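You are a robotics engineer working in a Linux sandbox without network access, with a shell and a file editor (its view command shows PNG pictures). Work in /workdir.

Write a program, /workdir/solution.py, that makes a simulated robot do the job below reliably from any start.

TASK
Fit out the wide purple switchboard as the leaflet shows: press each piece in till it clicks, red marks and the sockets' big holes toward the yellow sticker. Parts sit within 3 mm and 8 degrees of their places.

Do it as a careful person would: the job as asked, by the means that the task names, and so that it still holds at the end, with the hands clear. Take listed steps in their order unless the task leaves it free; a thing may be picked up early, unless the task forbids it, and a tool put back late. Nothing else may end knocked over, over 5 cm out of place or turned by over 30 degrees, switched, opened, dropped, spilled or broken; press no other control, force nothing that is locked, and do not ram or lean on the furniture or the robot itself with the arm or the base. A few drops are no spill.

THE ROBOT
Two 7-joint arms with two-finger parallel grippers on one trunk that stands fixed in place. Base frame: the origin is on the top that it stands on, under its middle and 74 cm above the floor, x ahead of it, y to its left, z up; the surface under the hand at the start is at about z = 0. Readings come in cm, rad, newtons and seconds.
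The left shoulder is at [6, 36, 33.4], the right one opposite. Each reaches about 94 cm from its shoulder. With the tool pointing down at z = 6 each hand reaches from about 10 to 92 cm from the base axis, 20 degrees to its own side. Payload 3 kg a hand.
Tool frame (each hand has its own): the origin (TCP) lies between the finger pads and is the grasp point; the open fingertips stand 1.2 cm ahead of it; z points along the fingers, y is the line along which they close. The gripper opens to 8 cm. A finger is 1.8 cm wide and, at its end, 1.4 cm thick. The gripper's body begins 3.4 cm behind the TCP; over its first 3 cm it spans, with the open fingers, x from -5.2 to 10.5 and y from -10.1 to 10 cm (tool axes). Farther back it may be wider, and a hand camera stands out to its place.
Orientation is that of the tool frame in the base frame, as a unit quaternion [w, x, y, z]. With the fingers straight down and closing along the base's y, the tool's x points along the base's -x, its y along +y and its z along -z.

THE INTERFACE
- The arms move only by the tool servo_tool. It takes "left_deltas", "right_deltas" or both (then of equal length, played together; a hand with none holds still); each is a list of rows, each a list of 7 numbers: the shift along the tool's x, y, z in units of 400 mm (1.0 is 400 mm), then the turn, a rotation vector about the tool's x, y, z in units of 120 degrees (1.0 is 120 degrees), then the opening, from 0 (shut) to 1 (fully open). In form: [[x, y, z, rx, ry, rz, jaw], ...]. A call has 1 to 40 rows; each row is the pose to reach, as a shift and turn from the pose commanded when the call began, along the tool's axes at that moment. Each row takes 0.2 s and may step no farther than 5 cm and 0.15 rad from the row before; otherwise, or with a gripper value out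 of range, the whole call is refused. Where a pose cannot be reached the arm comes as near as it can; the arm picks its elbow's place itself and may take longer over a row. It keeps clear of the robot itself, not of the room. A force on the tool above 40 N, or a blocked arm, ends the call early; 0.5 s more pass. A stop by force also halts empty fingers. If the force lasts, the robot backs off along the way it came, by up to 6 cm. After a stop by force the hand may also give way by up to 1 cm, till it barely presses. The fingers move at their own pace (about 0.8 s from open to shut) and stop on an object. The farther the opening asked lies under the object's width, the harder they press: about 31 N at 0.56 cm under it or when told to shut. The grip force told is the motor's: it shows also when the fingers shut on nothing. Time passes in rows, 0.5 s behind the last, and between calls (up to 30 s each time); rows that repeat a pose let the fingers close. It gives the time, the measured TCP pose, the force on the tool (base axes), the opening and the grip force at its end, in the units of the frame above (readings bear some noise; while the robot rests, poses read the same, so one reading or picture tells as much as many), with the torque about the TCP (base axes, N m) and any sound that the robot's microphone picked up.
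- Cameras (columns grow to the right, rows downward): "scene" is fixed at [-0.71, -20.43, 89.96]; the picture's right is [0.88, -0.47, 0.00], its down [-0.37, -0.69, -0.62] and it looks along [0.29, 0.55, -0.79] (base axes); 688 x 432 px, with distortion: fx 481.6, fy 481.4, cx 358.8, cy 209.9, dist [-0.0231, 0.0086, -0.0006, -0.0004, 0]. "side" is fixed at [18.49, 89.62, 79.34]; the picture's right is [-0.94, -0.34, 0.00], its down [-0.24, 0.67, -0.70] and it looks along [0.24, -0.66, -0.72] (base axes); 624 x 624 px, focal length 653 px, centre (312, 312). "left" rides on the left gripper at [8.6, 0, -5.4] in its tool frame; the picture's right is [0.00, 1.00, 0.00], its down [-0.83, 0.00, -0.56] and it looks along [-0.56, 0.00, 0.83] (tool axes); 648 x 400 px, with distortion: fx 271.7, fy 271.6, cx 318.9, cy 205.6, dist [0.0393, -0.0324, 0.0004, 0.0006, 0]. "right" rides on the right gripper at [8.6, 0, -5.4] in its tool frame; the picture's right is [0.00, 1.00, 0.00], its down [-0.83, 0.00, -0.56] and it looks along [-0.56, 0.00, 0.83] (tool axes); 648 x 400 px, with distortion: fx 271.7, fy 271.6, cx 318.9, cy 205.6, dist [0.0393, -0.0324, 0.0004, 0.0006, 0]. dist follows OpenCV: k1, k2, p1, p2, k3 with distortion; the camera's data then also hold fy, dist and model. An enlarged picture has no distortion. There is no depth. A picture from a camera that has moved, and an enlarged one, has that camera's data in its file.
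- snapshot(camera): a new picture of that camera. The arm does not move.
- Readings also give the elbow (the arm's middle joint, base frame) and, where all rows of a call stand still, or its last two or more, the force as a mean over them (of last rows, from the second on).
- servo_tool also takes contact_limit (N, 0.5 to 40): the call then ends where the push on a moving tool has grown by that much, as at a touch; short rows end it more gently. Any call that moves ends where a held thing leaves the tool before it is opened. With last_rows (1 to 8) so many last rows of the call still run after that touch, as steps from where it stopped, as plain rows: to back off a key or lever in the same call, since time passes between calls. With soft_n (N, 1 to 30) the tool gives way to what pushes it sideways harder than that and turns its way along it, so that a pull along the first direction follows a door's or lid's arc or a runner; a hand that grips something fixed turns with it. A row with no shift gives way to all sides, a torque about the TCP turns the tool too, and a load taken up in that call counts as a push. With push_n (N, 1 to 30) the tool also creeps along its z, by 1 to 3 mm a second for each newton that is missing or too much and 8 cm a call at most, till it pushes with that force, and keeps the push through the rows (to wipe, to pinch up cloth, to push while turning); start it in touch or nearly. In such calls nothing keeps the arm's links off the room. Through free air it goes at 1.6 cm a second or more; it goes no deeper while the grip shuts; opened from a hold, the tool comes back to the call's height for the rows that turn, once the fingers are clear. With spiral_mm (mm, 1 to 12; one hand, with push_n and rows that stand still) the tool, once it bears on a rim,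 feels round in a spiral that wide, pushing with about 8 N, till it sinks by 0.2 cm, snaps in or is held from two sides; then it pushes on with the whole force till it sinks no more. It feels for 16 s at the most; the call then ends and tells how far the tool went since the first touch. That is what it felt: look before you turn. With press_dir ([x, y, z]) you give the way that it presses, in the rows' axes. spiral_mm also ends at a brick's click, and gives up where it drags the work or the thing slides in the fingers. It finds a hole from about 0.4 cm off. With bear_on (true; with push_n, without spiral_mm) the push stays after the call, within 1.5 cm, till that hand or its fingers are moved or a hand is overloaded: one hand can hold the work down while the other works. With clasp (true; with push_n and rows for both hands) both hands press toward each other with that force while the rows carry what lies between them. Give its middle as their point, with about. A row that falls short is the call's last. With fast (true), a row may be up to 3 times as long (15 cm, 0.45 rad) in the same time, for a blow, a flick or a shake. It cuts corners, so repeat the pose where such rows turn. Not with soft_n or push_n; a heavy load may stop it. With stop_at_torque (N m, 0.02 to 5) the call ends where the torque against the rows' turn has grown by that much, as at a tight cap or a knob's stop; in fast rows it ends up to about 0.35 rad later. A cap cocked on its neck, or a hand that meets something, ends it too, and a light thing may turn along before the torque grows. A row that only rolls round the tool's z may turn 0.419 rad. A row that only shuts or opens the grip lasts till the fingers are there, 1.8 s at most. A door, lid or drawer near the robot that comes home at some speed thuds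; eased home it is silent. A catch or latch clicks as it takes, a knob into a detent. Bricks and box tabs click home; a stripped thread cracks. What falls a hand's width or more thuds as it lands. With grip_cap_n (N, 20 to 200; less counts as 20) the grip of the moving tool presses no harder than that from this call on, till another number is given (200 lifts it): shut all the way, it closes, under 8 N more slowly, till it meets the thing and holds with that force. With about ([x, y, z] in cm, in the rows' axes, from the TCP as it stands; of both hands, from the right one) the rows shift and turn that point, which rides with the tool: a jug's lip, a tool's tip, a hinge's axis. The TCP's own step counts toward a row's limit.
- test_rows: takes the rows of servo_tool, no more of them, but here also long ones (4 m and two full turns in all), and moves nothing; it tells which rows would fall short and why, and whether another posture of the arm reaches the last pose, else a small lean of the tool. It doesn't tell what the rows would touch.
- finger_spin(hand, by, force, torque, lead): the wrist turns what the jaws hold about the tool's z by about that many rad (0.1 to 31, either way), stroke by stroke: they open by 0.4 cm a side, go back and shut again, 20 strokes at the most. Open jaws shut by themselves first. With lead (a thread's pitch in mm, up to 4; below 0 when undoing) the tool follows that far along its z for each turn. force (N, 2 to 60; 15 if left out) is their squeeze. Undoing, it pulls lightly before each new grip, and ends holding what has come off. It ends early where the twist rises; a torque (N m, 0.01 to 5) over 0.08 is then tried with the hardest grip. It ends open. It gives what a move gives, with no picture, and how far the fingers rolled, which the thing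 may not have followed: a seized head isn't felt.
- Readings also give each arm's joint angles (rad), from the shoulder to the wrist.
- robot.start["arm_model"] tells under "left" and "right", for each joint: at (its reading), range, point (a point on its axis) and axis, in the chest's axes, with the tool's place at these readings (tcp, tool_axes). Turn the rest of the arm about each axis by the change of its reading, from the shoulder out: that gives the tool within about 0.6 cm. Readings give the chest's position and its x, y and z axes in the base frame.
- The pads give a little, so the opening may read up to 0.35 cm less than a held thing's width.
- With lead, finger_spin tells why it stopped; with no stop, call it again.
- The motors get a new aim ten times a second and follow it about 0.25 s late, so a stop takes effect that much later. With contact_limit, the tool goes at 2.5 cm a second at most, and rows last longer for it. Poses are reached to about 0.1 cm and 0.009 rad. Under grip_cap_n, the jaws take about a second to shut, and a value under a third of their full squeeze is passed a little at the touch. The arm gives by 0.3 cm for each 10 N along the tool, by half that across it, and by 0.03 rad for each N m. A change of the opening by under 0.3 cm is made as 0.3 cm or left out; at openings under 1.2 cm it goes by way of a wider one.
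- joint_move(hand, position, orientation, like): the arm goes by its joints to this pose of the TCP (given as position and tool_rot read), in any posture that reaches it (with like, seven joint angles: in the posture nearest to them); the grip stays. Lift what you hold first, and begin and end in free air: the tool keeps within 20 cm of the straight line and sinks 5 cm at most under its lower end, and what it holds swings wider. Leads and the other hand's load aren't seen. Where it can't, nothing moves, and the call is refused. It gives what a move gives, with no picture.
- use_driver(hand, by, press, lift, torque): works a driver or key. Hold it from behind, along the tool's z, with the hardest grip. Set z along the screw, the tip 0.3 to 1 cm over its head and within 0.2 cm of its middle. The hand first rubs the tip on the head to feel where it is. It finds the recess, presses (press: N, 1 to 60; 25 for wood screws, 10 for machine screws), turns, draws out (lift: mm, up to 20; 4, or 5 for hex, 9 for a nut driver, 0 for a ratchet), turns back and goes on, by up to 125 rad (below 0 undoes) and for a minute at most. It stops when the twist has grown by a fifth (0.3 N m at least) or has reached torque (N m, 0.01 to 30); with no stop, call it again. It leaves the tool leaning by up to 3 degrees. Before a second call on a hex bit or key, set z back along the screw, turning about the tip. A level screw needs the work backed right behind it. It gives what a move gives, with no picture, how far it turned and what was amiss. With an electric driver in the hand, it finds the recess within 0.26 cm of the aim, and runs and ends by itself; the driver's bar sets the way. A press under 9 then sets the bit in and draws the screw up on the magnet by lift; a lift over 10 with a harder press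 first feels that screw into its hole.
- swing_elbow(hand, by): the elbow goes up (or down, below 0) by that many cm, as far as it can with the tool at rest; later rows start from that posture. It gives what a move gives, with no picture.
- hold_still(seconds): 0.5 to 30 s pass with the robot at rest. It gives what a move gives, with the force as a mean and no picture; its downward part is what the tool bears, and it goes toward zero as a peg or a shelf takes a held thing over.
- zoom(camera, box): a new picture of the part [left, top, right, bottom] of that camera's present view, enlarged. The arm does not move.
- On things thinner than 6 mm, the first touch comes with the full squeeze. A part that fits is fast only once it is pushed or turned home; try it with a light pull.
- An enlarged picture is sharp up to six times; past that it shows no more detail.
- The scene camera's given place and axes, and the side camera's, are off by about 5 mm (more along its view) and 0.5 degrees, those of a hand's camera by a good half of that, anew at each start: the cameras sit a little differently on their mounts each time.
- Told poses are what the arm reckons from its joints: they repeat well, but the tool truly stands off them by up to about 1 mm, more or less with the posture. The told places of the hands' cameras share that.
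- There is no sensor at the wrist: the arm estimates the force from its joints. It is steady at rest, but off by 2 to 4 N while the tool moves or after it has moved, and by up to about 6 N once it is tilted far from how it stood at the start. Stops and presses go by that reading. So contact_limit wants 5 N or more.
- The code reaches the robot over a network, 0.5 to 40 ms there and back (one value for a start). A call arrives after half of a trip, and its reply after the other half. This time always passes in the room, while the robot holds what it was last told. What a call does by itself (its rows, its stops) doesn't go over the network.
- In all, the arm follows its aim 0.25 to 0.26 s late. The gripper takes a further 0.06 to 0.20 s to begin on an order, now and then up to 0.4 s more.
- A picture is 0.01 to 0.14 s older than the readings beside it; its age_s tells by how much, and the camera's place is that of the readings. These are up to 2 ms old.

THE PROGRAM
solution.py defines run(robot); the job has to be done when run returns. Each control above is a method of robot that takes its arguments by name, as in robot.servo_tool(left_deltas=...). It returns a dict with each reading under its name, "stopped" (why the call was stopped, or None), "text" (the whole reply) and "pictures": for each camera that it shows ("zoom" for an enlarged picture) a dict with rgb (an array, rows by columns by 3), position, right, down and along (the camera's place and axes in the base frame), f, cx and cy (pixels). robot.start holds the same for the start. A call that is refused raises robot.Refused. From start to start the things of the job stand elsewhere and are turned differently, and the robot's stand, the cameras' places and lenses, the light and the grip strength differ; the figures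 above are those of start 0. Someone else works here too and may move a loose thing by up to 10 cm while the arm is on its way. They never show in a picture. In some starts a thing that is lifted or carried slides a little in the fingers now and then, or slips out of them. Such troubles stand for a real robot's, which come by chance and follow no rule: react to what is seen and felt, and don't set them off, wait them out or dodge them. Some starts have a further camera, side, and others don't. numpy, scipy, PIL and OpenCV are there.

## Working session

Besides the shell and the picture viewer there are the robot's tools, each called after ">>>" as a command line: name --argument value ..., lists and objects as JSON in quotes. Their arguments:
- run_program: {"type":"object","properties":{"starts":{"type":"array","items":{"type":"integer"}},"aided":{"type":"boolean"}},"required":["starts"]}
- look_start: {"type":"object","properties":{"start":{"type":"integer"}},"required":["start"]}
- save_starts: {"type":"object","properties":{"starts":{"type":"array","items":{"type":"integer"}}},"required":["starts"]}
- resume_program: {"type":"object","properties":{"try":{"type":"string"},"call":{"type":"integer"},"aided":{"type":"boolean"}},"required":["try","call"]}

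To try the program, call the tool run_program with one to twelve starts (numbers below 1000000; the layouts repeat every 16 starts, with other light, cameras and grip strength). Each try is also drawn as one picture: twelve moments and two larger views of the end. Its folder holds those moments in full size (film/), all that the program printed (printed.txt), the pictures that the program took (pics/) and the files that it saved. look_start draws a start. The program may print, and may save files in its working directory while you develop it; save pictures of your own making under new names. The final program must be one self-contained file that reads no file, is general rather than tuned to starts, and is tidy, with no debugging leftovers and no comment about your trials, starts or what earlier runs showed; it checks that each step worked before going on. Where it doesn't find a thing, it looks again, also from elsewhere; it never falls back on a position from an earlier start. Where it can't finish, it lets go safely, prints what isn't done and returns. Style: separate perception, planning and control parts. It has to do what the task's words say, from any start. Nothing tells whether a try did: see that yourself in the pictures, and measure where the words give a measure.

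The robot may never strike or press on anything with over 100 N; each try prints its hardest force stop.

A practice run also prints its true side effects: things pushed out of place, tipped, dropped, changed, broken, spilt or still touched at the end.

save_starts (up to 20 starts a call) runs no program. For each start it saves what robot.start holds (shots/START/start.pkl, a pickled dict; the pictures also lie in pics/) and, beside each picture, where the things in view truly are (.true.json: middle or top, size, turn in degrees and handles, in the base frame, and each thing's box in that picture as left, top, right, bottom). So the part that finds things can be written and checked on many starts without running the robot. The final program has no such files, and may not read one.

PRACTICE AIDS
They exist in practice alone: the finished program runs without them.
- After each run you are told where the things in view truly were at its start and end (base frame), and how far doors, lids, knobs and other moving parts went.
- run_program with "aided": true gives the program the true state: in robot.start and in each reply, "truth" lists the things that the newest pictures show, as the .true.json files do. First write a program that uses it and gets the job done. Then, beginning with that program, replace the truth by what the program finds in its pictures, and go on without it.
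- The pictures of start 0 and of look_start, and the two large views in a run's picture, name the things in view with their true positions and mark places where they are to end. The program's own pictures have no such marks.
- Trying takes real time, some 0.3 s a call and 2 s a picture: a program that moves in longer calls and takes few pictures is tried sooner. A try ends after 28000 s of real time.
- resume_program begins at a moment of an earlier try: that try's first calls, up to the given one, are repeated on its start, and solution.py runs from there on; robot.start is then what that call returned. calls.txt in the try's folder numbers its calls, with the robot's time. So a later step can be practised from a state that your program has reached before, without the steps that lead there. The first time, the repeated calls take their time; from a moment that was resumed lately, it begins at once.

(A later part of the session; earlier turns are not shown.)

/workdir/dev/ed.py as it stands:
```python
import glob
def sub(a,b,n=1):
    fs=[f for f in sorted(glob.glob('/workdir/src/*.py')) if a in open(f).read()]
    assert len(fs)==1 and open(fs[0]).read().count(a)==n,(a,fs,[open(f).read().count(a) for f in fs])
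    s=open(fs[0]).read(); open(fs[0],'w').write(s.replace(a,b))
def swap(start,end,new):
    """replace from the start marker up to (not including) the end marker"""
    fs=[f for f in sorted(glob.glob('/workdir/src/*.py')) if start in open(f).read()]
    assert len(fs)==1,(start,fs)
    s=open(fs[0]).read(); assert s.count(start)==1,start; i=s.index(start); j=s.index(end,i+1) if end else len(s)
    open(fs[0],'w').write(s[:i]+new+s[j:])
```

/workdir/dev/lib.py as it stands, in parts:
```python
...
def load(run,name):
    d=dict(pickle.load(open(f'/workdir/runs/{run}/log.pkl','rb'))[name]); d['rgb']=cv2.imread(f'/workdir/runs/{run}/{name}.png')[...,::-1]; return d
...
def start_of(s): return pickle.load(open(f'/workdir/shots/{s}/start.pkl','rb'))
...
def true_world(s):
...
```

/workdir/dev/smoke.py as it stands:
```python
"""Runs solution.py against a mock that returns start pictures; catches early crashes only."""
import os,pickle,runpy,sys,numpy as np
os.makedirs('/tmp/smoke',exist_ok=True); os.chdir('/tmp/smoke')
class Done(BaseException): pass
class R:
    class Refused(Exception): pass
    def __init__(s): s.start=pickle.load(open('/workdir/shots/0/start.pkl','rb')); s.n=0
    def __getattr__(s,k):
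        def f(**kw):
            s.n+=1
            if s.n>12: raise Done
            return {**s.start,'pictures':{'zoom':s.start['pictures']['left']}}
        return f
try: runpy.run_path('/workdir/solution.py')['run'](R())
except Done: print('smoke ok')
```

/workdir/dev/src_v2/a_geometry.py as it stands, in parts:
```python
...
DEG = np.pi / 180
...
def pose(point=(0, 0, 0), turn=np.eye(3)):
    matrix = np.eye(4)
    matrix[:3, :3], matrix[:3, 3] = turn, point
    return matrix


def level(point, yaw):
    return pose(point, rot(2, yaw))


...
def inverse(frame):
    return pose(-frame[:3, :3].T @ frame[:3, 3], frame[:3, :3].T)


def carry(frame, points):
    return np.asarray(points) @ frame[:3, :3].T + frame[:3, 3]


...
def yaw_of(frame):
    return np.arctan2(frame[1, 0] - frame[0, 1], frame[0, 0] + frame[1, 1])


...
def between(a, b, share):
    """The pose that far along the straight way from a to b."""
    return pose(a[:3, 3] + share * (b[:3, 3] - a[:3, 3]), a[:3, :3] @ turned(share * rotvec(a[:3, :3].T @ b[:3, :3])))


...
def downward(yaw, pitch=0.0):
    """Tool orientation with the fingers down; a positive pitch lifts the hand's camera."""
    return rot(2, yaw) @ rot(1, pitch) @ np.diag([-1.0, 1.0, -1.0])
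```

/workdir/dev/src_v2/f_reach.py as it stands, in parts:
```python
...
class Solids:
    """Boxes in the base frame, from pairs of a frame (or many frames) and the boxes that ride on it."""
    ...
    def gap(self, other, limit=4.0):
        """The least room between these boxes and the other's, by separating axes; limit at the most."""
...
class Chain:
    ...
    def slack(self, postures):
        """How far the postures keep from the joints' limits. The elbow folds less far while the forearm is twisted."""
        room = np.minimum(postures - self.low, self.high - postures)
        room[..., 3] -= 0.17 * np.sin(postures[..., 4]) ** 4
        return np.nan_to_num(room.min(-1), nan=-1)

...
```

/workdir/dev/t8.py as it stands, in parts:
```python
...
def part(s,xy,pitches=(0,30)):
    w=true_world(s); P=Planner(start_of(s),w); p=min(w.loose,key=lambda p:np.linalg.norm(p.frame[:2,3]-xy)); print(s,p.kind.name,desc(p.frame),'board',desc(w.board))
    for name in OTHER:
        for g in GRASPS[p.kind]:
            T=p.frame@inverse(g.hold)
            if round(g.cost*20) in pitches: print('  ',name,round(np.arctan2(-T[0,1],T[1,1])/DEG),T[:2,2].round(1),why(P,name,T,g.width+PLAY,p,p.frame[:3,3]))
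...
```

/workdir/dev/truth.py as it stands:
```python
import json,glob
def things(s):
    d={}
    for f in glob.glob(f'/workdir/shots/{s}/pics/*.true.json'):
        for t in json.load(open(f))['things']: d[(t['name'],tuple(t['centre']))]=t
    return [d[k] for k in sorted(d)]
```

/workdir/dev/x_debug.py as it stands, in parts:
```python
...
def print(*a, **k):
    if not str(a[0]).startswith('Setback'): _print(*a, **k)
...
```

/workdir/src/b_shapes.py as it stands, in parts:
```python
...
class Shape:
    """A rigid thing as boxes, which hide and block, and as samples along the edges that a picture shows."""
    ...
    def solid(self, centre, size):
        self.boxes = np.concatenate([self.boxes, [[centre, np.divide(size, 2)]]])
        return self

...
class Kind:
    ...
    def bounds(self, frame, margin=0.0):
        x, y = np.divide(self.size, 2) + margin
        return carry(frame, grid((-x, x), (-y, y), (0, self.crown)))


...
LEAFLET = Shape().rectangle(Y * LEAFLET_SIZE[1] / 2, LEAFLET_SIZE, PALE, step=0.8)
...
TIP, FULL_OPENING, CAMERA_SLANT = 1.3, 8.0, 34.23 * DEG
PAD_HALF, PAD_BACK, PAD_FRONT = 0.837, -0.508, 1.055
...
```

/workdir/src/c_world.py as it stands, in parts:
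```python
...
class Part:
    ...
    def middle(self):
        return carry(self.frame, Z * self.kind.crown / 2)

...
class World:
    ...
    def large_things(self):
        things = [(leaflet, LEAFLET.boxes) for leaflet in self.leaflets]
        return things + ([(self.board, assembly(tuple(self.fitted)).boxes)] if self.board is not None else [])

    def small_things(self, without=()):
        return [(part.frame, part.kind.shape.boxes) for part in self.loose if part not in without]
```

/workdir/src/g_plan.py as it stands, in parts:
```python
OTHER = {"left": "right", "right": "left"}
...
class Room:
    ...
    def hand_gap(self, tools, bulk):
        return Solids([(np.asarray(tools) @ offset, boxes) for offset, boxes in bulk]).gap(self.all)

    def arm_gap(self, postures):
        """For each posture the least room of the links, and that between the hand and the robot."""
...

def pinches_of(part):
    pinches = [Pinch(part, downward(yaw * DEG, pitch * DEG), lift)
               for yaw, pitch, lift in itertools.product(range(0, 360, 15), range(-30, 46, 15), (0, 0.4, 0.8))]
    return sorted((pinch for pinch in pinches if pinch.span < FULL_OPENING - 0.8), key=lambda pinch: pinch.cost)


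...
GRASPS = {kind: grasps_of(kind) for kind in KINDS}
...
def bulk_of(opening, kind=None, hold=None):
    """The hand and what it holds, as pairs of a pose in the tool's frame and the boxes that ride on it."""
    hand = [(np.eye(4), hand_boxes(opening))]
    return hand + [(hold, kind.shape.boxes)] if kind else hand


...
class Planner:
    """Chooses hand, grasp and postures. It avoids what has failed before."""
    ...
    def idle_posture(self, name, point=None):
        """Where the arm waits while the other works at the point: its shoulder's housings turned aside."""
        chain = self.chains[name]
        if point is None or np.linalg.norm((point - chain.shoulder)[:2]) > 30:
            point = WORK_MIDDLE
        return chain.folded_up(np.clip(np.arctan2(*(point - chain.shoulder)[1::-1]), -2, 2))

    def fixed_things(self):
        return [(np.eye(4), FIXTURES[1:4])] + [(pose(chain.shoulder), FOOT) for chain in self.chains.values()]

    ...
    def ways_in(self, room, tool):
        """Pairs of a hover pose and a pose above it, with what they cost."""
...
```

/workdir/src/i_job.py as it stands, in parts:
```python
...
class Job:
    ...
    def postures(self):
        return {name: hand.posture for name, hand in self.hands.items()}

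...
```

View /tmp/a.png

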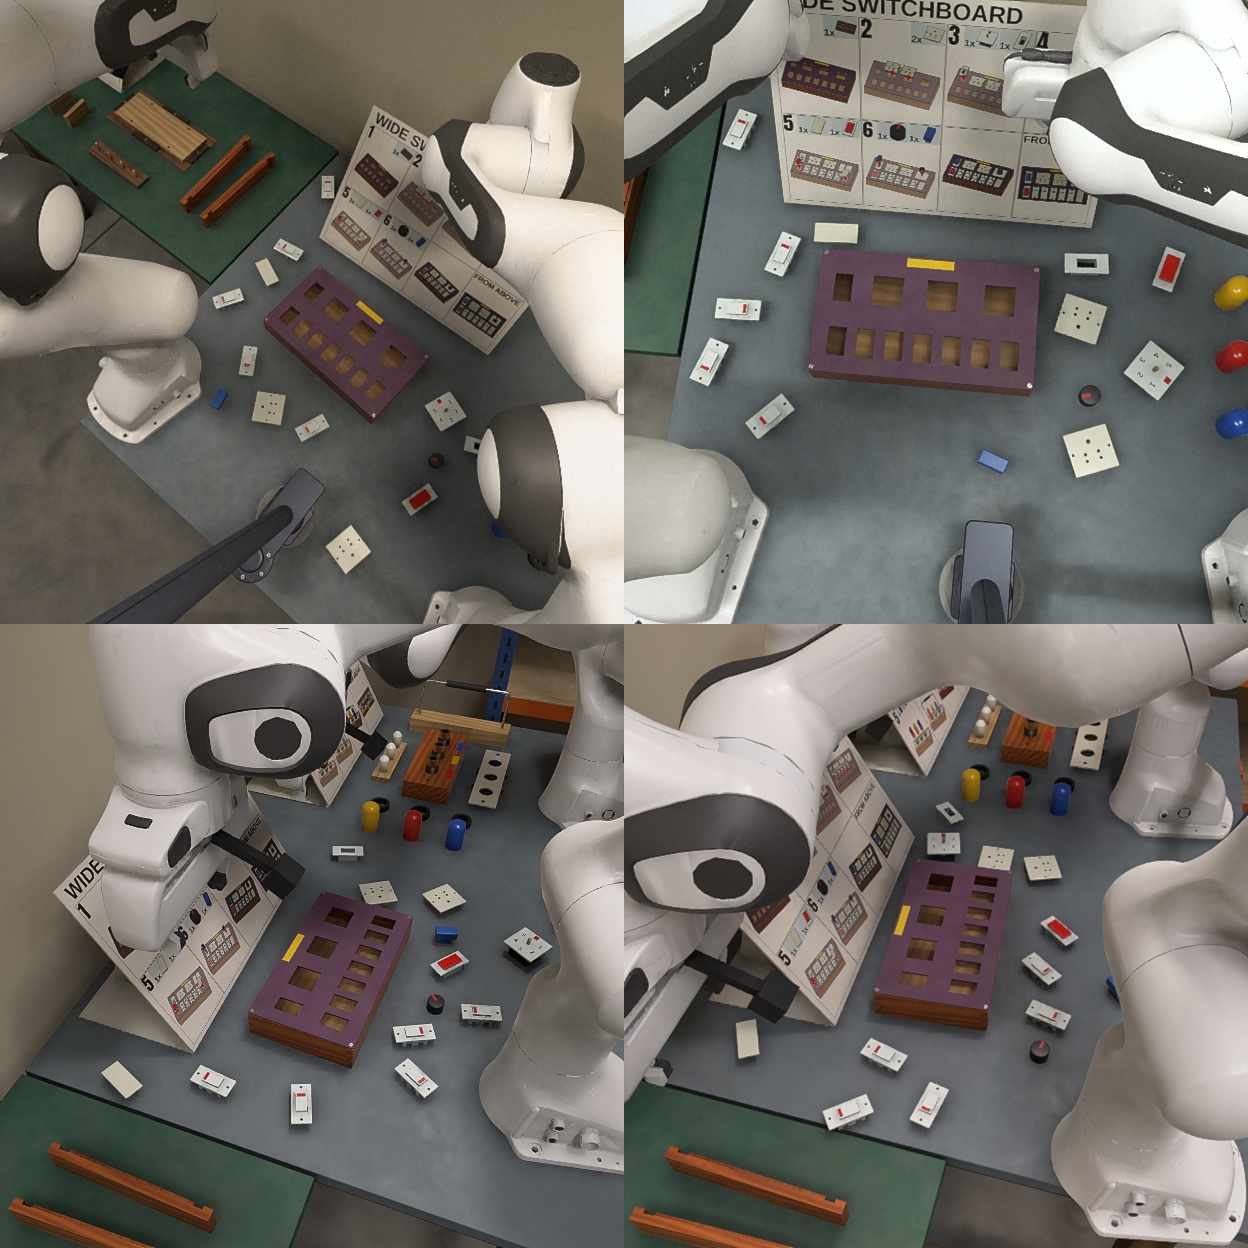

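```bash
cd /workdir; python3 - <<'E'
import cv2,glob,numpy as np
a=cv2.imread('shots/0/pics/000_side.png')[90:230,200:380]
b=cv2.imread('shots/1/pics/000_side.png')[40:180,190:370]
c=cv2.imread('shots/12/pics/000_side.png')[20:160,50:230]
ims=[cv2.resize(i,None,fx=2.4,fy=2.4,interpolation=cv2.INTER_CUBIC) for i in (a,b,c)]
top=np.hstack(ims)
fs=[f for s in (2,3,4,5,6,7,8,9,10,11,13,15) for f in glob.glob(f'shots/{s}/pics/*side.png')]
print(fs)
ims=[cv2.resize(cv2.imread(f),(432,432),interpolation=cv2.INTER_AREA) for f in fs[:6]]
while len(ims)<6: ims.append(ims[0]*0)
cv2.imwrite('/tmp/a.png',np.vstack([top,np.hstack(ims[:3]),np.hstack(ims[3:])]))
E
```

```text
['shots/2/pics/000_side.png', 'shots/3/pics/000_side.png', 'shots/4/pics/000_side.png', 'shots/5/pics/000_side.png', 'shots/6/pics/000_side.png', 'shots/7/pics/000_side.png', 'shots/8/pics/000_side.png', 'shots/9/pics/000_side.png', 'shots/10/pics/000_side.png', 'shots/11/pics/000_side.png', 'shots/13/pics/000_side.png', 'shots/15/pics/000_side.png']
```

View /tmp/a.png

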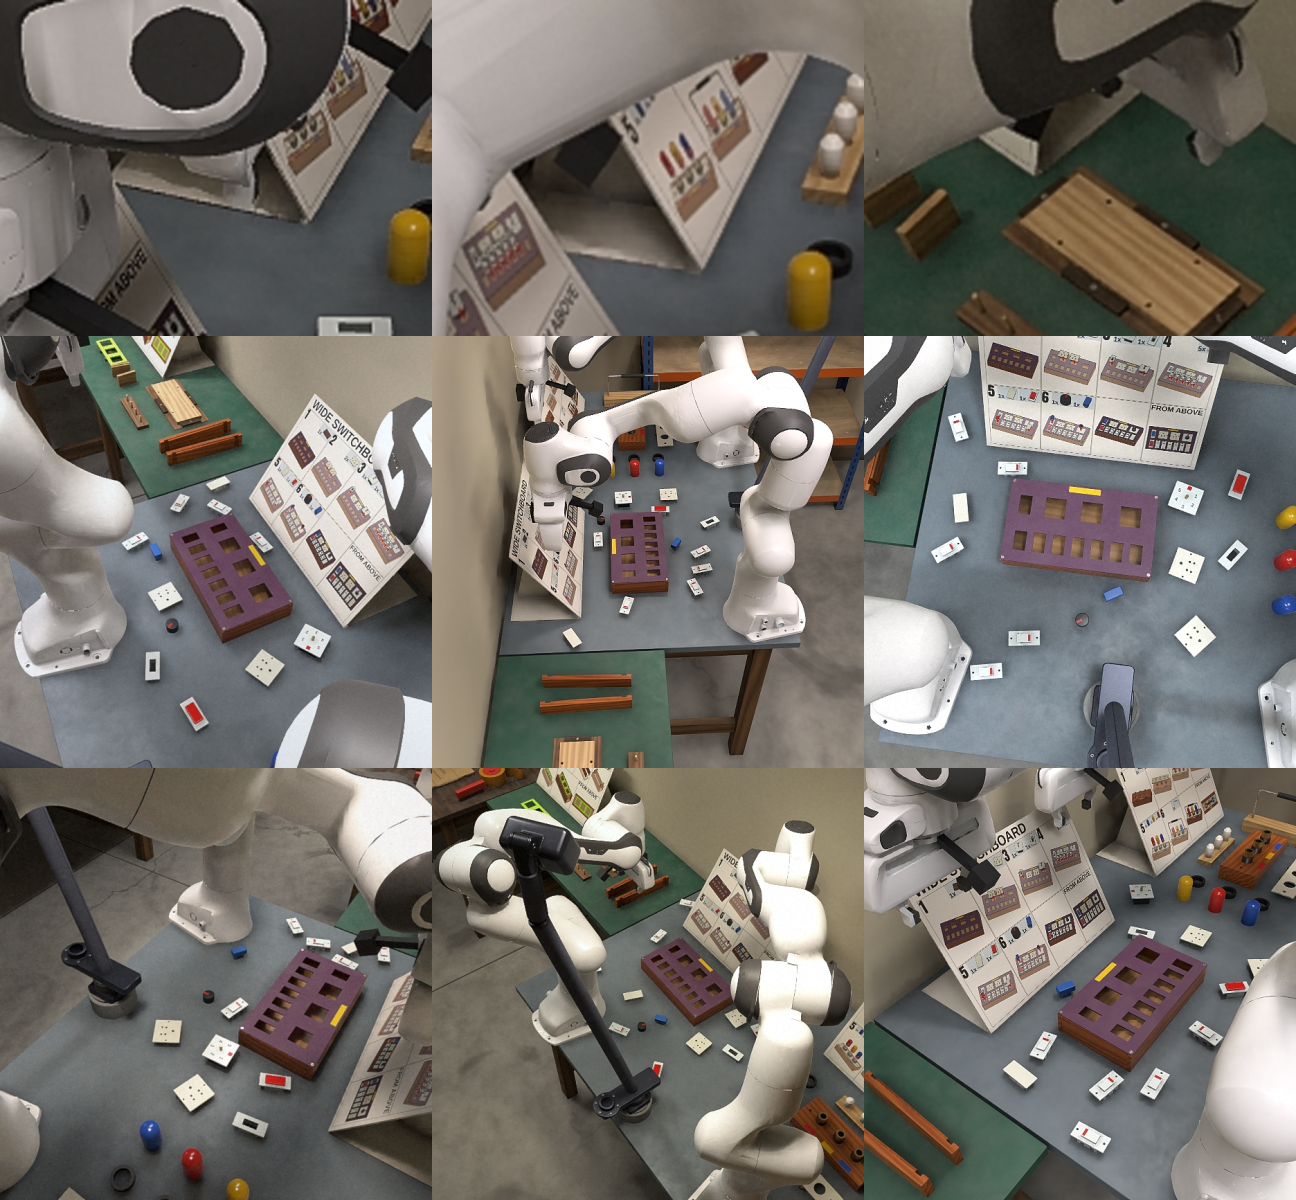

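```bash
cd /workdir/dev; cp -r ../src src_v3; export OMP_NUM_THREADS=1; cat > e1.py <<'E'
from ed import *
sub('''def pinches_of(part):''','''class Touch:
    """One fingertip on top of a part that no grasp reaches. It only serves to slide the part into the open."""
    purchase = PAD_HALF

    def __init__(self, part, yaw, pitch, opening, side):
        point = np.r_[part.middle[:2], carry(part.frame, part.kind.shape.boxes[:, 0] + 0 * Z)[:, 2].max()]
        point[2] = carry(part.frame, part.kind.bounds(np.eye(4)))[:, 2].max()
        fingertip = pose((-0.8 * np.sign(pitch), side * (opening / 2 + 0.7), TIP))
        self.hold = self.held = fingertip @ inverse(pose(point, downward(yaw, pitch))) @ part.frame
        self.span = opening - 1.2
        self.cost = abs(pitch) / (20 * DEG) + opening / 8


def touches_of(part):
    options = itertools.product(np.radians(range(0, 360, 15)), np.radians(range(-45, 61, 15)), (1.2, 8), (-1, 1))
    return sorted((Touch(part, *option) for option in options), key=lambda touch: touch.cost)


def pinches_of(part):''')
E
python3 e1.py; cat > mv2.py <<'E'
from lib import *
half=int(sys.argv[1]); openm=int(sys.argv[2])
if openm:
    LEAFLET.boxes=Shape().solid((0,15.3,-.5),(42,30.6,1)).solid((0,15.3,-10),(22,30.6,20)).boxes
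cases=pickle.load(open(f'mv1_{half}.pkl','rb'))
if half==0:
    w=true_world(12); i=[k for k,p in enumerate(w.loose) if p.frame[0,3]>55][0]; cases.append((12,i,level((64.18,34.15,0),-44.2*DEG)))
for s,i,F in cases:
    st=start_of(s); w=true_world(s); pl=Planner(st,w); part=w.loose[i]; part.frame=F
    post={n:pl.idle_posture(n) for n in OTHER}; near=[o for o in w.loose if o is not part]
    t=time.time(); g=pl.picks(part,post,GRASPS[part.kind],near) if openm else []
    picks=pl.picks(part,post,touches_of(part),near)
    print(s,part.kind.name,F[:2,3].round(1),'grasps',len(g),'touches',len(picks),(picks[0].name,round(picks[0].cost,1),round(picks[0].grasp.cost,1)) if picks else '','%.1fs'%(time.time()-t),flush=True)
E
(python3 mv2.py 0 1 > mv1_0.txt &  python3 mv2.py 1 1 > mv1_1.txt; wait); cat mv1_0.txt mv1_1.txt
```

```text
0 switch [14.  45.2] grasps 0 touches 26 ('left', np.float64(4.7), np.float64(3.2)) 3.6s
0 switch [16.9 37. ] grasps 0 touches 4 ('right', np.float64(5.1), np.float64(3.2)) 3.5s
0 switch [16.7 33.9] grasps 0 touches 3 ('right', np.float64(6.6), np.float64(3.2)) 3.5s
2 socket [17.5 38.8] grasps 0 touches 0  2.1s
2 socket [17.3 41.1] grasps 0 touches 2 ('left', np.float64(8.5), np.float64(4.0)) 2.0s
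2 socket [17.3 41.6] grasps 0 touches 1 ('left', np.float64(7.2), np.float64(4.0)) 2.0s
2 socket [17.  32.1] grasps 0 touches 2 ('right', np.float64(4.6), np.float64(3.2)) 2.5s
2 socket [24.4 40.7] grasps 0 touches 10 ('right', np.float64(2.9), np.float64(0.9)) 1.7s
2 knob [17.1 32.1] grasps 0 touches 2 ('right', np.float64(4.6), np.float64(3.2)) 2.5s
2 knob [17.4 34.9] grasps 0 touches 1 ('right', np.float64(6.3), np.float64(3.2)) 2.2s
4 switch [16.6 31.3] grasps 0 touches 6 ('right', np.float64(4.2), np.float64(2.5)) 3.7s
4 knob [8.7 3. ] grasps 0 touches 8 ('right', np.float64(2.6), np.float64(1.6)) 0.9s
6 blank [18.8 36.1] grasps 0 touches 7 ('right', np.float64(4.5), np.float64(2.5)) 3.7s
6 blank [18.1 36.9] grasps 0 touches 5 ('right', np.float64(4.9), np.float64(3.2)) 3.6s
8 switch [15.9 35. ] grasps 0 touches 14 ('right', np.float64(5.3), np.float64(4.0)) 4.2s
8 switch [16.5 42.2] grasps 0 touches 28 ('left', np.float64(4.8), np.float64(3.2)) 3.8s
8 switch [16.8 33. ] grasps 0 touches 12 ('right', np.float64(4.7), np.float64(3.2)) 4.0s
12 switch [17.1 30. ] grasps 0 touches 4 ('right', np.float64(7.1), np.float64(2.5)) 3.4s
14 switch [58.1 33. ] grasps 0 touches 3 ('left', np.float64(2.5), np.float64(1.6)) 0.8s
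14 switch [61.  36.1] grasps 0 touches 8 ('left', np.float64(3.2), np.float64(1.8)) 1.2s
12 switch [64.2 34.2] grasps 0 touches 0  1.0s
1 blank [62.1 34.6] grasps 0 touches 2 ('left', np.float64(4.5), np.float64(2.5)) 1.3s
1 knob [16.3 30.4] grasps 0 touches 14 ('right', np.float64(4.5), np.float64(3.2)) 3.7s
1 knob [ 8.  25.6] grasps 0 touches 18 ('right', np.float64(5.2), np.float64(3.2)) 3.6s
3 switch [15.4 32.5] grasps 0 touches 6 ('right', np.float64(5.9), np.float64(4.0)) 4.0s
5 fuse [16.6 33.2] grasps 0 touches 13 ('right', np.float64(4.8), np.float64(3.2)) 5.7s
5 switch [17.2 39.4] grasps 0 touches 19 ('left', np.float64(5.2), np.float64(3.2)) 3.7s
5 switch [14.8 45.2] grasps 0 touches 27 ('left', np.float64(4.5), np.float64(3.2)) 3.2s
11 fuse [ 2.4 23.5] grasps 0 touches 6 ('left', np.float64(5.4), np.float64(3.2)) 6.3s
13 blank [ 5.4 25. ] grasps 0 touches 7 ('left', np.float64(5.9), np.float64(3.2)) 5.6s
13 blank [15.2 29.8] grasps 0 touches 0  3.2s
13 switch [16.5 43. ] grasps 0 touches 32 ('left', np.float64(4.5), np.float64(3.2)) 3.6s
13 regulator [ 57.2 -16.3] grasps 0 touches 11 ('left', np.float64(2.6), np.float64(1.8)) 1.4s
```

```bash
cd /workdir/dev; export OMP_NUM_THREADS=1; cat > mv3.py <<'E'
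from lib import *
solid=LEAFLET.boxes
opn=Shape().solid((0,15.3,-.5),(42,30.6,1)).solid((0,15.3,-10),(22,30.6,20)).boxes
s=12; F=level((64.18,34.15,0),-44.2*DEG)
for nm,bx in (('solid',solid),('open',opn)):
  LEAFLET.boxes=bx
  st=start_of(s); w=true_world(s); pl=Planner(st,w); part=[p for p in w.loose if p.frame[0,3]>55][0]; part.frame=F
  print(max(l[0,3] for l in w.leaflets)+19.3)
  for name in OTHER:
    room=pl.room(name,pl.idle_posture(OTHER[name],F[:3,3]),(part,)); rows=[]
    for yaw,pitch,op,side,off in itertools.product(range(0,360,5),range(-45,61,15),(1.2,8),(-1,1),(-1.2,0,1.2)):
        t=Touch(part,yaw*DEG,pitch*DEG,op,side); tool=F@pose((0,off,0))@inverse(t.hold)
        g=room.hand_gap(tool,bulk_of(op))
        if g>0:
            P=room.chain.postures(tool); P=P[room.chain.slack(P)>0.04]
            a=room.arm_gap(P).max() if len(P) else -9
            ws=[min(room.hand_gap([between(h,ab,k) for k in np.linspace(0,1,6)],bulk_of(op)),9) for h,ab,c in pl.ways_in(room,tool)]
            rows.append((yaw,pitch,op,side,off,g,a,max(ws)))
    rows.sort(key=lambda r:-min(r[5],r[6]-1,r[7])); print(nm,name,len(rows)); print(np.array(rows[:8]))
E
python3 mv3.py
```

```text
68.05
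solid left 0
[]
solid right 0
[]
68.05
open left 148
[[110.     60.      8.     -1.     -1.2     0.396   5.093   0.944]
 [105.     60.      8.     -1.     -1.2     0.072   5.093   0.745]
 [350.    -30.      8.     -1.      0.      0.11    4.715  -0.924]
 [  0.    -30.      8.     -1.      1.2     0.344   4.459  -1.114]
 [355.    -30.      8.     -1.      0.      0.633   4.145  -1.455]
 [ 15.      0.      8.     -1.     -1.2     0.14    0.723  -1.641]
 [ 15.    -30.      8.     -1.     -1.2     0.787   0.779  -1.789]
 [  5.    -30.      8.     -1.      1.2     0.616   3.821  -1.809]]
open right 148
[[  0.    -30.      1.2    -1.     -1.2     0.408  -9.     -1.766]
 [  0.    -30.      1.2    -1.      0.      1.133  -9.     -1.949]
 [  0.    -30.      1.2    -1.      1.2     0.344  -9.     -1.95 ]
 [  0.    -30.      1.2     1.      0.      0.55   -9.     -2.199]
 [  0.    -30.      1.2     1.      1.2     0.344  -9.     -2.033]
 [  0.    -30.      8.     -1.     -1.2     0.408  -9.     -1.658]
 [  0.    -30.      8.     -1.      0.      1.133  -9.     -1.465]
 [  0.    -30.      8.     -1.      1.2     0.344  -9.     -0.741]]
```

```bash
cd /workdir/dev; export OMP_NUM_THREADS=1; cat > mv4.py <<'E'
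from lib import *
half=int(sys.argv[1])
solid=LEAFLET.boxes
opn=Shape().solid((0,15.3,-.5),(42,30.6,1)).solid((0,15.3,-10),(22,30.6,20)).boxes
rng=np.random.default_rng(half); cnt={}
for s in [(0,6,8,12,13),(1,3,14,15,7)][half]:
    st=start_of(s); w=true_world(s); pl=Planner(st,w); post={n:pl.idle_posture(n) for n in OTHER}
    wall=max(l[0,3] for l in w.leaflets)+19.3
    for part in [p for p in w.loose if p.frame[0,3]>49]:
        F0=part.frame; near=[o for o in w.loose if o is not part]
        for k in range(25):
            LEAFLET.boxes=solid
            for _ in range(50):
                a,d=rng.uniform(0,2*np.pi),rng.uniform(4,10)
                F=level(F0[:3,3]+d*np.array([np.cos(a),np.sin(a),0]),yaw_of(F0)+rng.uniform(-.3,.3))
                others=Solids(w.large_things()+w.small_things((part,))+pl.fixed_things())
                if Solids([(F,part.kind.shape.boxes)]).gap(others)>0.3 and part.kind.bounds(F)[:,0].max()<wall: break
            else: continue
            part.frame=F; res='none'
            for nm,bx,gs in (('grasp',solid,GRASPS[part.kind]),('touch',solid,touches_of(part)),('open grasp',opn,GRASPS[part.kind]),('open touch',opn,touches_of(part))):
                LEAFLET.boxes=bx
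                if pl.picks(part,post,gs,near): res=nm; break
            cnt[res]=cnt.get(res,0)+1
            if res!='grasp': print(s,part.kind.name,F[:2,3].round(1),'wall',round(wall,1),'leaf y',w.leaflets[0][1,3].round(1),res,flush=True)
        part.frame=F0
print(cnt)
E
(python3 mv4.py 0 > mv1_0.txt &  python3 mv4.py 1 > mv1_1.txt; wait); cat mv1_0.txt mv1_1.txt
```

```text
0 blank [67.2 49.9] wall 73.0 leaf y 24.5 touch
6 switch [68.  53.6] wall 73.0 leaf y 24.5 touch
6 switch [69.  49.6] wall 73.0 leaf y 24.5 none
8 switch [65.4 41.3] wall 73.0 leaf y 14.5 touch
12 switch [63.6 34.1] wall 68.0 leaf y 9.5 none
12 switch [64.3 39.9] wall 68.0 leaf y 9.5 touch
12 switch [64.7 37.1] wall 68.0 leaf y 9.5 touch
12 switch [61.8 33.5] wall 68.0 leaf y 9.5 touch
13 regulator [ 58.3 -16. ] wall 66.6 leaf y 9.5 touch
13 regulator [ 58.5 -16.9] wall 66.6 leaf y 9.5 touch
{'grasp': 140, 'touch': 8, 'none': 2}
1 blank [60.7 30.9] wall 66.0 leaf y 6.1 touch
1 blank [62.1 34.6] wall 66.0 leaf y 6.1 touch
1 blank [60.6 32.7] wall 66.0 leaf y 6.1 touch
14 switch [63.7 36.6] wall 68.0 leaf y 9.5 touch
14 switch [64.6 35.4] wall 68.0 leaf y 9.5 none
14 switch [59.6 33.6] wall 68.0 leaf y 9.5 touch
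14 switch [63.2 34.3] wall 68.0 leaf y 9.5 touch
14 switch [59.2 34.3] wall 68.0 leaf y 9.5 touch
{'grasp': 142, 'touch': 7, 'none': 1}
```

```bash
cd /workdir/dev; cat x_debug.py; cat x_drop2.py; cat mk.sh; cat ed.py
```

```text
# ---------------- development logging ----------------
import time as _time, pickle as _pickle, traceback as _tb
np.set_printoptions(precision=2, suppress=True, linewidth=200)
_LOG = open('debug.txt', 'w'); _T0 = _time.time(); _N = [0, 0.0]; _VIEWS = {}
def _log(*a):
    print(f'[{_N[0]:4d} t{_N[1]:6.1f} r{_time.time()-_T0:5.0f}]', *a, file=_LOG, flush=True)
def _d(F): return f'{F[:3,3]} y{yaw_of(F)/DEG:.1f} t{tilt_of(F)/DEG:.1f}'
_Q = {}; _JUMPS = []
def _jump(kw, rep):
    _JUMPS.append(dict(kw, call=_N[0], before=dict(_Q), after=rep and rep[kw['hand'] + '_joint angles'])); _pickle.dump(_JUMPS, open('jumps.pkl', 'wb'))
class _Robot:
    def __init__(s, r): s.r = r; s.start = r.start; s.Refused = r.Refused
    def __getattr__(s, k):
        f = getattr(s.r, k)
        def g(**kw):
            _N[0] += 1
            try: rep = f(**kw)
            except s.r.Refused as e:
                _log('   REFUSED', k, e, np.array(kw.get('position', [])), np.array(kw.get('like', [])))
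                if k == 'joint_move': _jump(kw, None)
                raise
            if k == 'joint_move': _jump(kw, rep)
            if k != 'zoom': _Q.update({n: rep[n + '_joint angles'] for n in OTHER})
            if k != 'zoom':
                _N[1] = rep.get('time', _N[1])
                n = kw.get('hand') or ('left' if 'left_deltas' in kw else 'right')
                rows = kw.get(n + '_deltas', [])
                _log('     ', k[:5], n[0], len(rows), {a: b for a, b in kw.items() if a in ('contact_limit', 'push_n', 'spiral_mm')} or '', np.array(rep[n + '_position']), 'F', np.array(rep[n + '_wrist_force']), 'o', rep[n + '_opening'], rep['stopped'] or '', rep.get('heard') or '', 'q', np.array(rep[n + '_joint angles']))
            return rep
        return g
def _wrap(owner, name, show):
    f = getattr(owner, name) if not isinstance(owner, dict) else owner[name]
    def g(*a, **k):
        t = _time.process_time()
        r = f(*a, **k)
        m = show(r, *a, **k)
        if m: _log(name, m, f'({_time.process_time()-t:.1f}s)')
        return r
    if isinstance(owner, dict): owner[name] = g
    else: setattr(owner, name, g)
def _keep(v, h, *a, **k):
    name = f'z{_N[0]:04d}'
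    cv2.imwrite(name + '.jpg', v.rgb[..., ::-1].astype(np.uint8), [cv2.IMWRITE_JPEG_QUALITY, 97])
    _VIEWS[name] = dict(told=v.told, focal=v.focal, middle=v.middle, mount=h.mount, tool=h.tool, opening=h.opening, hand=h.name)
    _pickle.dump(_VIEWS, open('views.pkl', 'wb'))
def _fit(r, *a, **k): return r and f'{_d(r.frame)} sup {r.support:.2f} n {r.seen:.0f}'
def _gr(g): return f'PINCH {g.span:.1f}' if isinstance(g, Pinch) else f'w {g.width:.1f} p{g.pitch/DEG:.0f} r{g.roll/DEG:.0f} o{g.offset:.1f} sh{g.shallow}'
_G = globals()
_wrap(Hand, 'zoom', _keep)
_wrap(Hand, 'calibrate', lambda r, h: f'{h.name} {h.calibrated} {h.mount[:3,3]}')
_wrap(_G, 'part_in_hand', _fit); _wrap(_G, 'part_in_place', _fit); _wrap(_G, 'board_near', _fit); _wrap(_G, 'board_tracked', _fit)
_wrap(Job, 'survey', lambda r, j: _d(j.world.board) + ''.join(f'\n      {p.kind.name} {_d(p.frame)} {p.score:.2f}' for p in j.world.loose) + f'\n      leaflets {[l[:2,3] for l in j.world.leaflets]}')
_wrap(Job, 'review', lambda r, j, h, p: f'{p.kind.name} {_d(p.frame)}')
_wrap(Job, 'sight_held', lambda r, j, h, kind, hold, a: f'hold {r[0][:3,3]} moved {(r[0]-hold)[:3,3]} turn {rotvec(r[0][:3,:3]@hold[:3,:3].T)/DEG}')
_wrap(Job, 'height_in_place', lambda r, j, h, t: f'{t.part.kind.name} {r:.3f}')
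_wrap(Planner, 'next_transfer', lambda r, p, places, *a: '=========== ' + (f'{r.part.kind.name} {(r.place or places[0]).point} {r.name} from {_d(r.part.frame)} cost {r.cost:.1f} grasp {r.grasp.cost:.1f} {_gr(r.grasp)} ' + (('direct' if r.pick else 'PRESS') if r.place else 'STAGE ' + _d(r.target)) if r else 'NONE'))
_wrap(_G, 'part_astray', lambda r, kind, point, views, s: f'{kind.name} near {point} views {len(views)}: {_d(r.frame)} score {r.score:.2f} sup {r.outline:.2f}')
_wrap(_G, 'find_leads', lambda r, *a: ' '.join(f'{l.score:.2f}{l.middle.round(0)}' for l in sorted(r, key=lambda l: -l.score)[:4]))
_wrap(_G, 'has_gone', lambda r, p, s: r and f'{p.kind.name} {_d(p.frame)}')
_wrap(Job, 'search', lambda r, j: f'missing {[k.name for k in j.world.missing_kinds()]}')
_si = Setback.__init__
def _init(s, *a): _log('!!!!!! SETBACK', *a); _si(s, *a)
Setback.__init__ = _init
_run = run
def run(robot):
    try: _run(_Robot(robot))
    except Exception:
        _log(_tb.format_exc()); print('CRASH', _tb.format_exc()[-120:])
    _log('END')

ATTEMPTS = 7
_print = print
def print(*a, **k):
    if not str(a[0]).startswith('Setback'): _print(*a, **k)
_search = Job.search
def _capped(self):
    if _time.time() - _T0 > 2700: raise self.robot.Refused('test time is up')
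    _search(self)
Job.search = _capped

_R={'rng':None,'n':0,'mode':None}
_DROPS=7
def _let_go(job,hand,move):
    _R['n']+=1; mode=_R['mode']; _R['mode']=None
    hand.jaw=min(hand.opening+.8,8)
    try: hand.play(hand.way(move,step=2))
    except Setback: pass
    hand.read(job.robot.hold_still(seconds=2)); _log('DELIBERATE',mode,_d(hand.tool))
    raise Slipped('test drop')
_take=Job.take; _travel=Job.travel; _come=Job.come_in
def _take2(self,hand,tr):
    if _R['rng'] is None: _R['rng']=np.random.default_rng(int(self.robot.start['right_position'][0]*100)+int(self.robot.start['pictures']['scene']['f']*100))
    g=_R['rng']; _R['mode']=None
    _take(self,hand,tr)
    p=.75 if tr.part.kind in (KNOB,FUSE,REGULATOR) else .3
    if not tr.part.stray and g.random()<p and (_R['n']<_DROPS-2 or tr.part.kind in (KNOB,FUSE) and _R['n']<_DROPS):
        _R['mode']=g.choice(['lift','mid','above','low'])
        if _R['mode']=='lift': _let_go(self,hand,pose(g.normal(size=3)*(2,2,.5))@hand.tool@pose(turn=turned(g.normal(size=3)*.15)))
def _travel2(self,hand,goal,transfer=None):
    g=_R['rng']
    if transfer and _R['mode']=='mid':
        mid=hand.posture+g.uniform(.3,.8)*(goal-hand.posture); ch=self.planner.chains[hand.name]
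        try: _travel(self,hand,mid,transfer)
        except Slipped: raise
        except Setback: pass
        d=unit((ch.forward(goal)[0][0][:3,3]-hand.tool[:3,3])*(1,1,0))
        _let_go(self,hand,pose(6*d)@hand.tool@pose(turn=turned(g.normal(size=3)*.15)))
    _travel(self,hand,goal,transfer)
    if transfer and _R['mode']=='above': _let_go(self,hand,pose(g.normal(size=3)*(1.5,1.5,0))@hand.tool@pose(turn=turned(g.normal(size=3)*.1)))
def _come2(self,hand,stop,end,limit=GENTLE):
    if _R['mode']=='low' and hand.holds():
        hand.way_out=[stop.hover,stop.above]; hand.move(stop.hover); _let_go(self,hand,pose(_R['rng'].normal(size=3)*(.3,.3,0)-Z*.5)@hand.tool)
    return _come(self,hand,stop,end,limit)
Job.take=_take2; Job.travel=_travel2; Job.come_in=_come2
cd /workdir; if [ "$1" = final ]; then cat src/*.py > solution.py; else cat src/*.py dev/x_debug.py $* > solution.py; fi; python3 -m py_compile solution.py; wc -l solution.py
python3 -m pyflakes solution.py 2>/dev/null | head -5; python3 dev/smoke.py | cut -c1-100
import glob
def sub(a,b,n=1):
    fs=[f for f in sorted(glob.glob('/workdir/src/*.py')) if a in open(f).read()]
    assert len(fs)==1 and open(fs[0]).read().count(a)==n,(a,fs,[open(f).read().count(a) for f in fs])
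    s=open(fs[0]).read(); open(fs[0],'w').write(s.replace(a,b))
def swap(start,end,new):
    """replace from the start marker up to (not including) the end marker"""
    fs=[f for f in sorted(glob.glob('/workdir/src/*.py')) if start in open(f).read()]
    assert len(fs)==1,(start,fs)
    s=open(fs[0]).read(); assert s.count(start)==1,start; i=s.index(start); j=s.index(end,i+1) if end else len(s)
    open(fs[0],'w').write(s[:i]+new+s[j:])
```

```bash
cd /workdir; cat src/a_geometry.py; grep -n "def hidden" -A18 src/d_edges.py; grep -n "def shows" -A8 src/d_edges.py
```

```text
"""Fits out the wide purple switchboard in the order of its leaflet.

The file has five parts: geometry, the shapes of the things, perception, planning and control.
Lengths are in cm, angles in rad, and poses are 4 x 4 matrices in the base frame unless named otherwise.
"""
import contextlib
import functools
import itertools
from dataclasses import dataclass, field, replace

import cv2
import numpy as np
from scipy.ndimage import gaussian_filter1d
from scipy.spatial.distance import cdist
from scipy.spatial.transform import Rotation

# ======================================================================================================
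# Geometry
# ======================================================================================================

X, Y, Z = np.eye(3)
DEG = np.pi / 180


def rot(axis, angle):
    """Rotation matrices about coordinate axis 0, 1 or 2; angle may be an array."""
    angle = np.asarray(angle, float)
    i, j = (axis + 1) % 3, (axis + 2) % 3
    matrix = np.zeros(angle.shape + (3, 3))
    matrix[..., axis, axis] = 1
    matrix[..., i, i] = matrix[..., j, j] = np.cos(angle)
    matrix[..., j, i] = np.sin(angle)
    matrix[..., i, j] = -np.sin(angle)
    return matrix


def pose(point=(0, 0, 0), turn=np.eye(3)):
    matrix = np.eye(4)
    matrix[:3, :3], matrix[:3, 3] = turn, point
    return matrix


def level(point, yaw):
    return pose(point, rot(2, yaw))


def raised(frame, height):
    return pose(Z * height) @ frame


def inverse(frame):
    return pose(-frame[:3, :3].T @ frame[:3, 3], frame[:3, :3].T)


def carry(frame, points):
    return np.asarray(points) @ frame[:3, :3].T + frame[:3, 3]


def unit(vectors):
    return vectors / np.maximum(np.linalg.norm(vectors, axis=-1, keepdims=True), 1e-12)


def rotvec(turn):
    return Rotation.from_matrix(turn).as_rotvec()


def turned(vector):
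    return Rotation.from_rotvec(vector).as_matrix()


def yaw_of(frame):
    return np.arctan2(frame[1, 0] - frame[0, 1], frame[0, 0] + frame[1, 1])


def tilt_of(frame):
    return np.arccos(np.clip(frame[2, 2], -1, 1))


def apart(a, b):
    """Distance and angle between two poses."""
    return np.linalg.norm(a[:3, 3] - b[:3, 3]), np.linalg.norm(rotvec(a[:3, :3].T @ b[:3, :3]))


def alike(a, b, distance, angle):
    """Whether two poses are within this distance and angle of each other."""
    return bool(np.all(np.less(apart(a, b), (distance, angle))))


def between(a, b, share):
    """The pose that far along the straight way from a to b."""
    return pose(a[:3, 3] + share * (b[:3, 3] - a[:3, 3]), a[:3, :3] @ turned(share * rotvec(a[:3, :3].T @ b[:3, :3])))


def lowest(frame, boxes):
    """The least height of the boxes, given as centres and half sizes, that ride on the frame."""
    return (carry(frame, boxes[:, 0])[:, 2] - boxes[:, 1] @ abs(frame[2, :3])).min()


def first(candidates):
    """The first of the candidates that is not None, or None."""
    return next(filter(None, candidates), None)


def span(reach, step):
    """Evenly spaced values from -reach to reach, with zero among them."""
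    count = int(round(reach / step))
    return np.arange(-count, count + 1) * step


def grid(*axes):
    return np.stack(np.meshgrid(*axes, indexing="ij"), -1).reshape(-1, len(axes)).astype(float)


def downward(yaw, pitch=0.0):
    """Tool orientation with the fingers down; a positive pitch lifts the hand's camera."""
    return rot(2, yaw) @ rot(1, pitch) @ np.diag([-1.0, 1.0, -1.0])

56:def hidden(points, eye, frame, boxes, grow):
57-    """Which of the points lie behind which of the boxes that ride on frame, as seen from eye."""
58-    back = inverse(frame)
59-    start, rays = carry(back, eye), carry(back, points) - carry(back, eye)
60-    rays = np.where(abs(rays) < 1e-9, 1e-9, rays)[:, None]
61-    ends = [(boxes[:, 0] + side * (boxes[:, 1] + grow) - start) / rays for side in (-1, 1)]
62-    enter, leave = np.minimum(*ends).max(-1), np.maximum(*ends).min(-1)
63-    return (enter < leave) & (enter < 1) & (leave > 0)
64-
65-
66-class Outline:
67-    """The samples of a shape's edges that one view can see, in the shape's frame."""
68-
69-    def __init__(self, shape, frame, view, screens=()):
70-        eye = carry(inverse(frame), view.eye)
71-        point, along, one, other, tint = (shape.edges[:, 3 * i:3 * i + 3] for i in range(5))
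72-        radius, printed, weight, owner = shape.edges[:, 15:].T
73-        out = unit(np.cross(along, point - eye))
74-        out *= np.where((out * np.where(printed[:, None], one, one + other)).sum(1) < 0, -1, 1)[:, None]
37:    def shows(self, points, border=3):
38-        pixels = self.project(points)
39-        return ((pixels >= border) & (pixels <= self.size - 1 - border)).all(-1) & (self.depth(points) > 1)
40-
41-    def at(self, pixels, image=None):
42-        """Interpolated values at pixels of shape (rows, columns, 2)."""
43-        image = self.rgb if image is None else image
44-        return cv2.remap(image, pixels.astype(np.float32), None, cv2.INTER_LINEAR, borderMode=cv2.BORDER_REPLICATE)
45-
```

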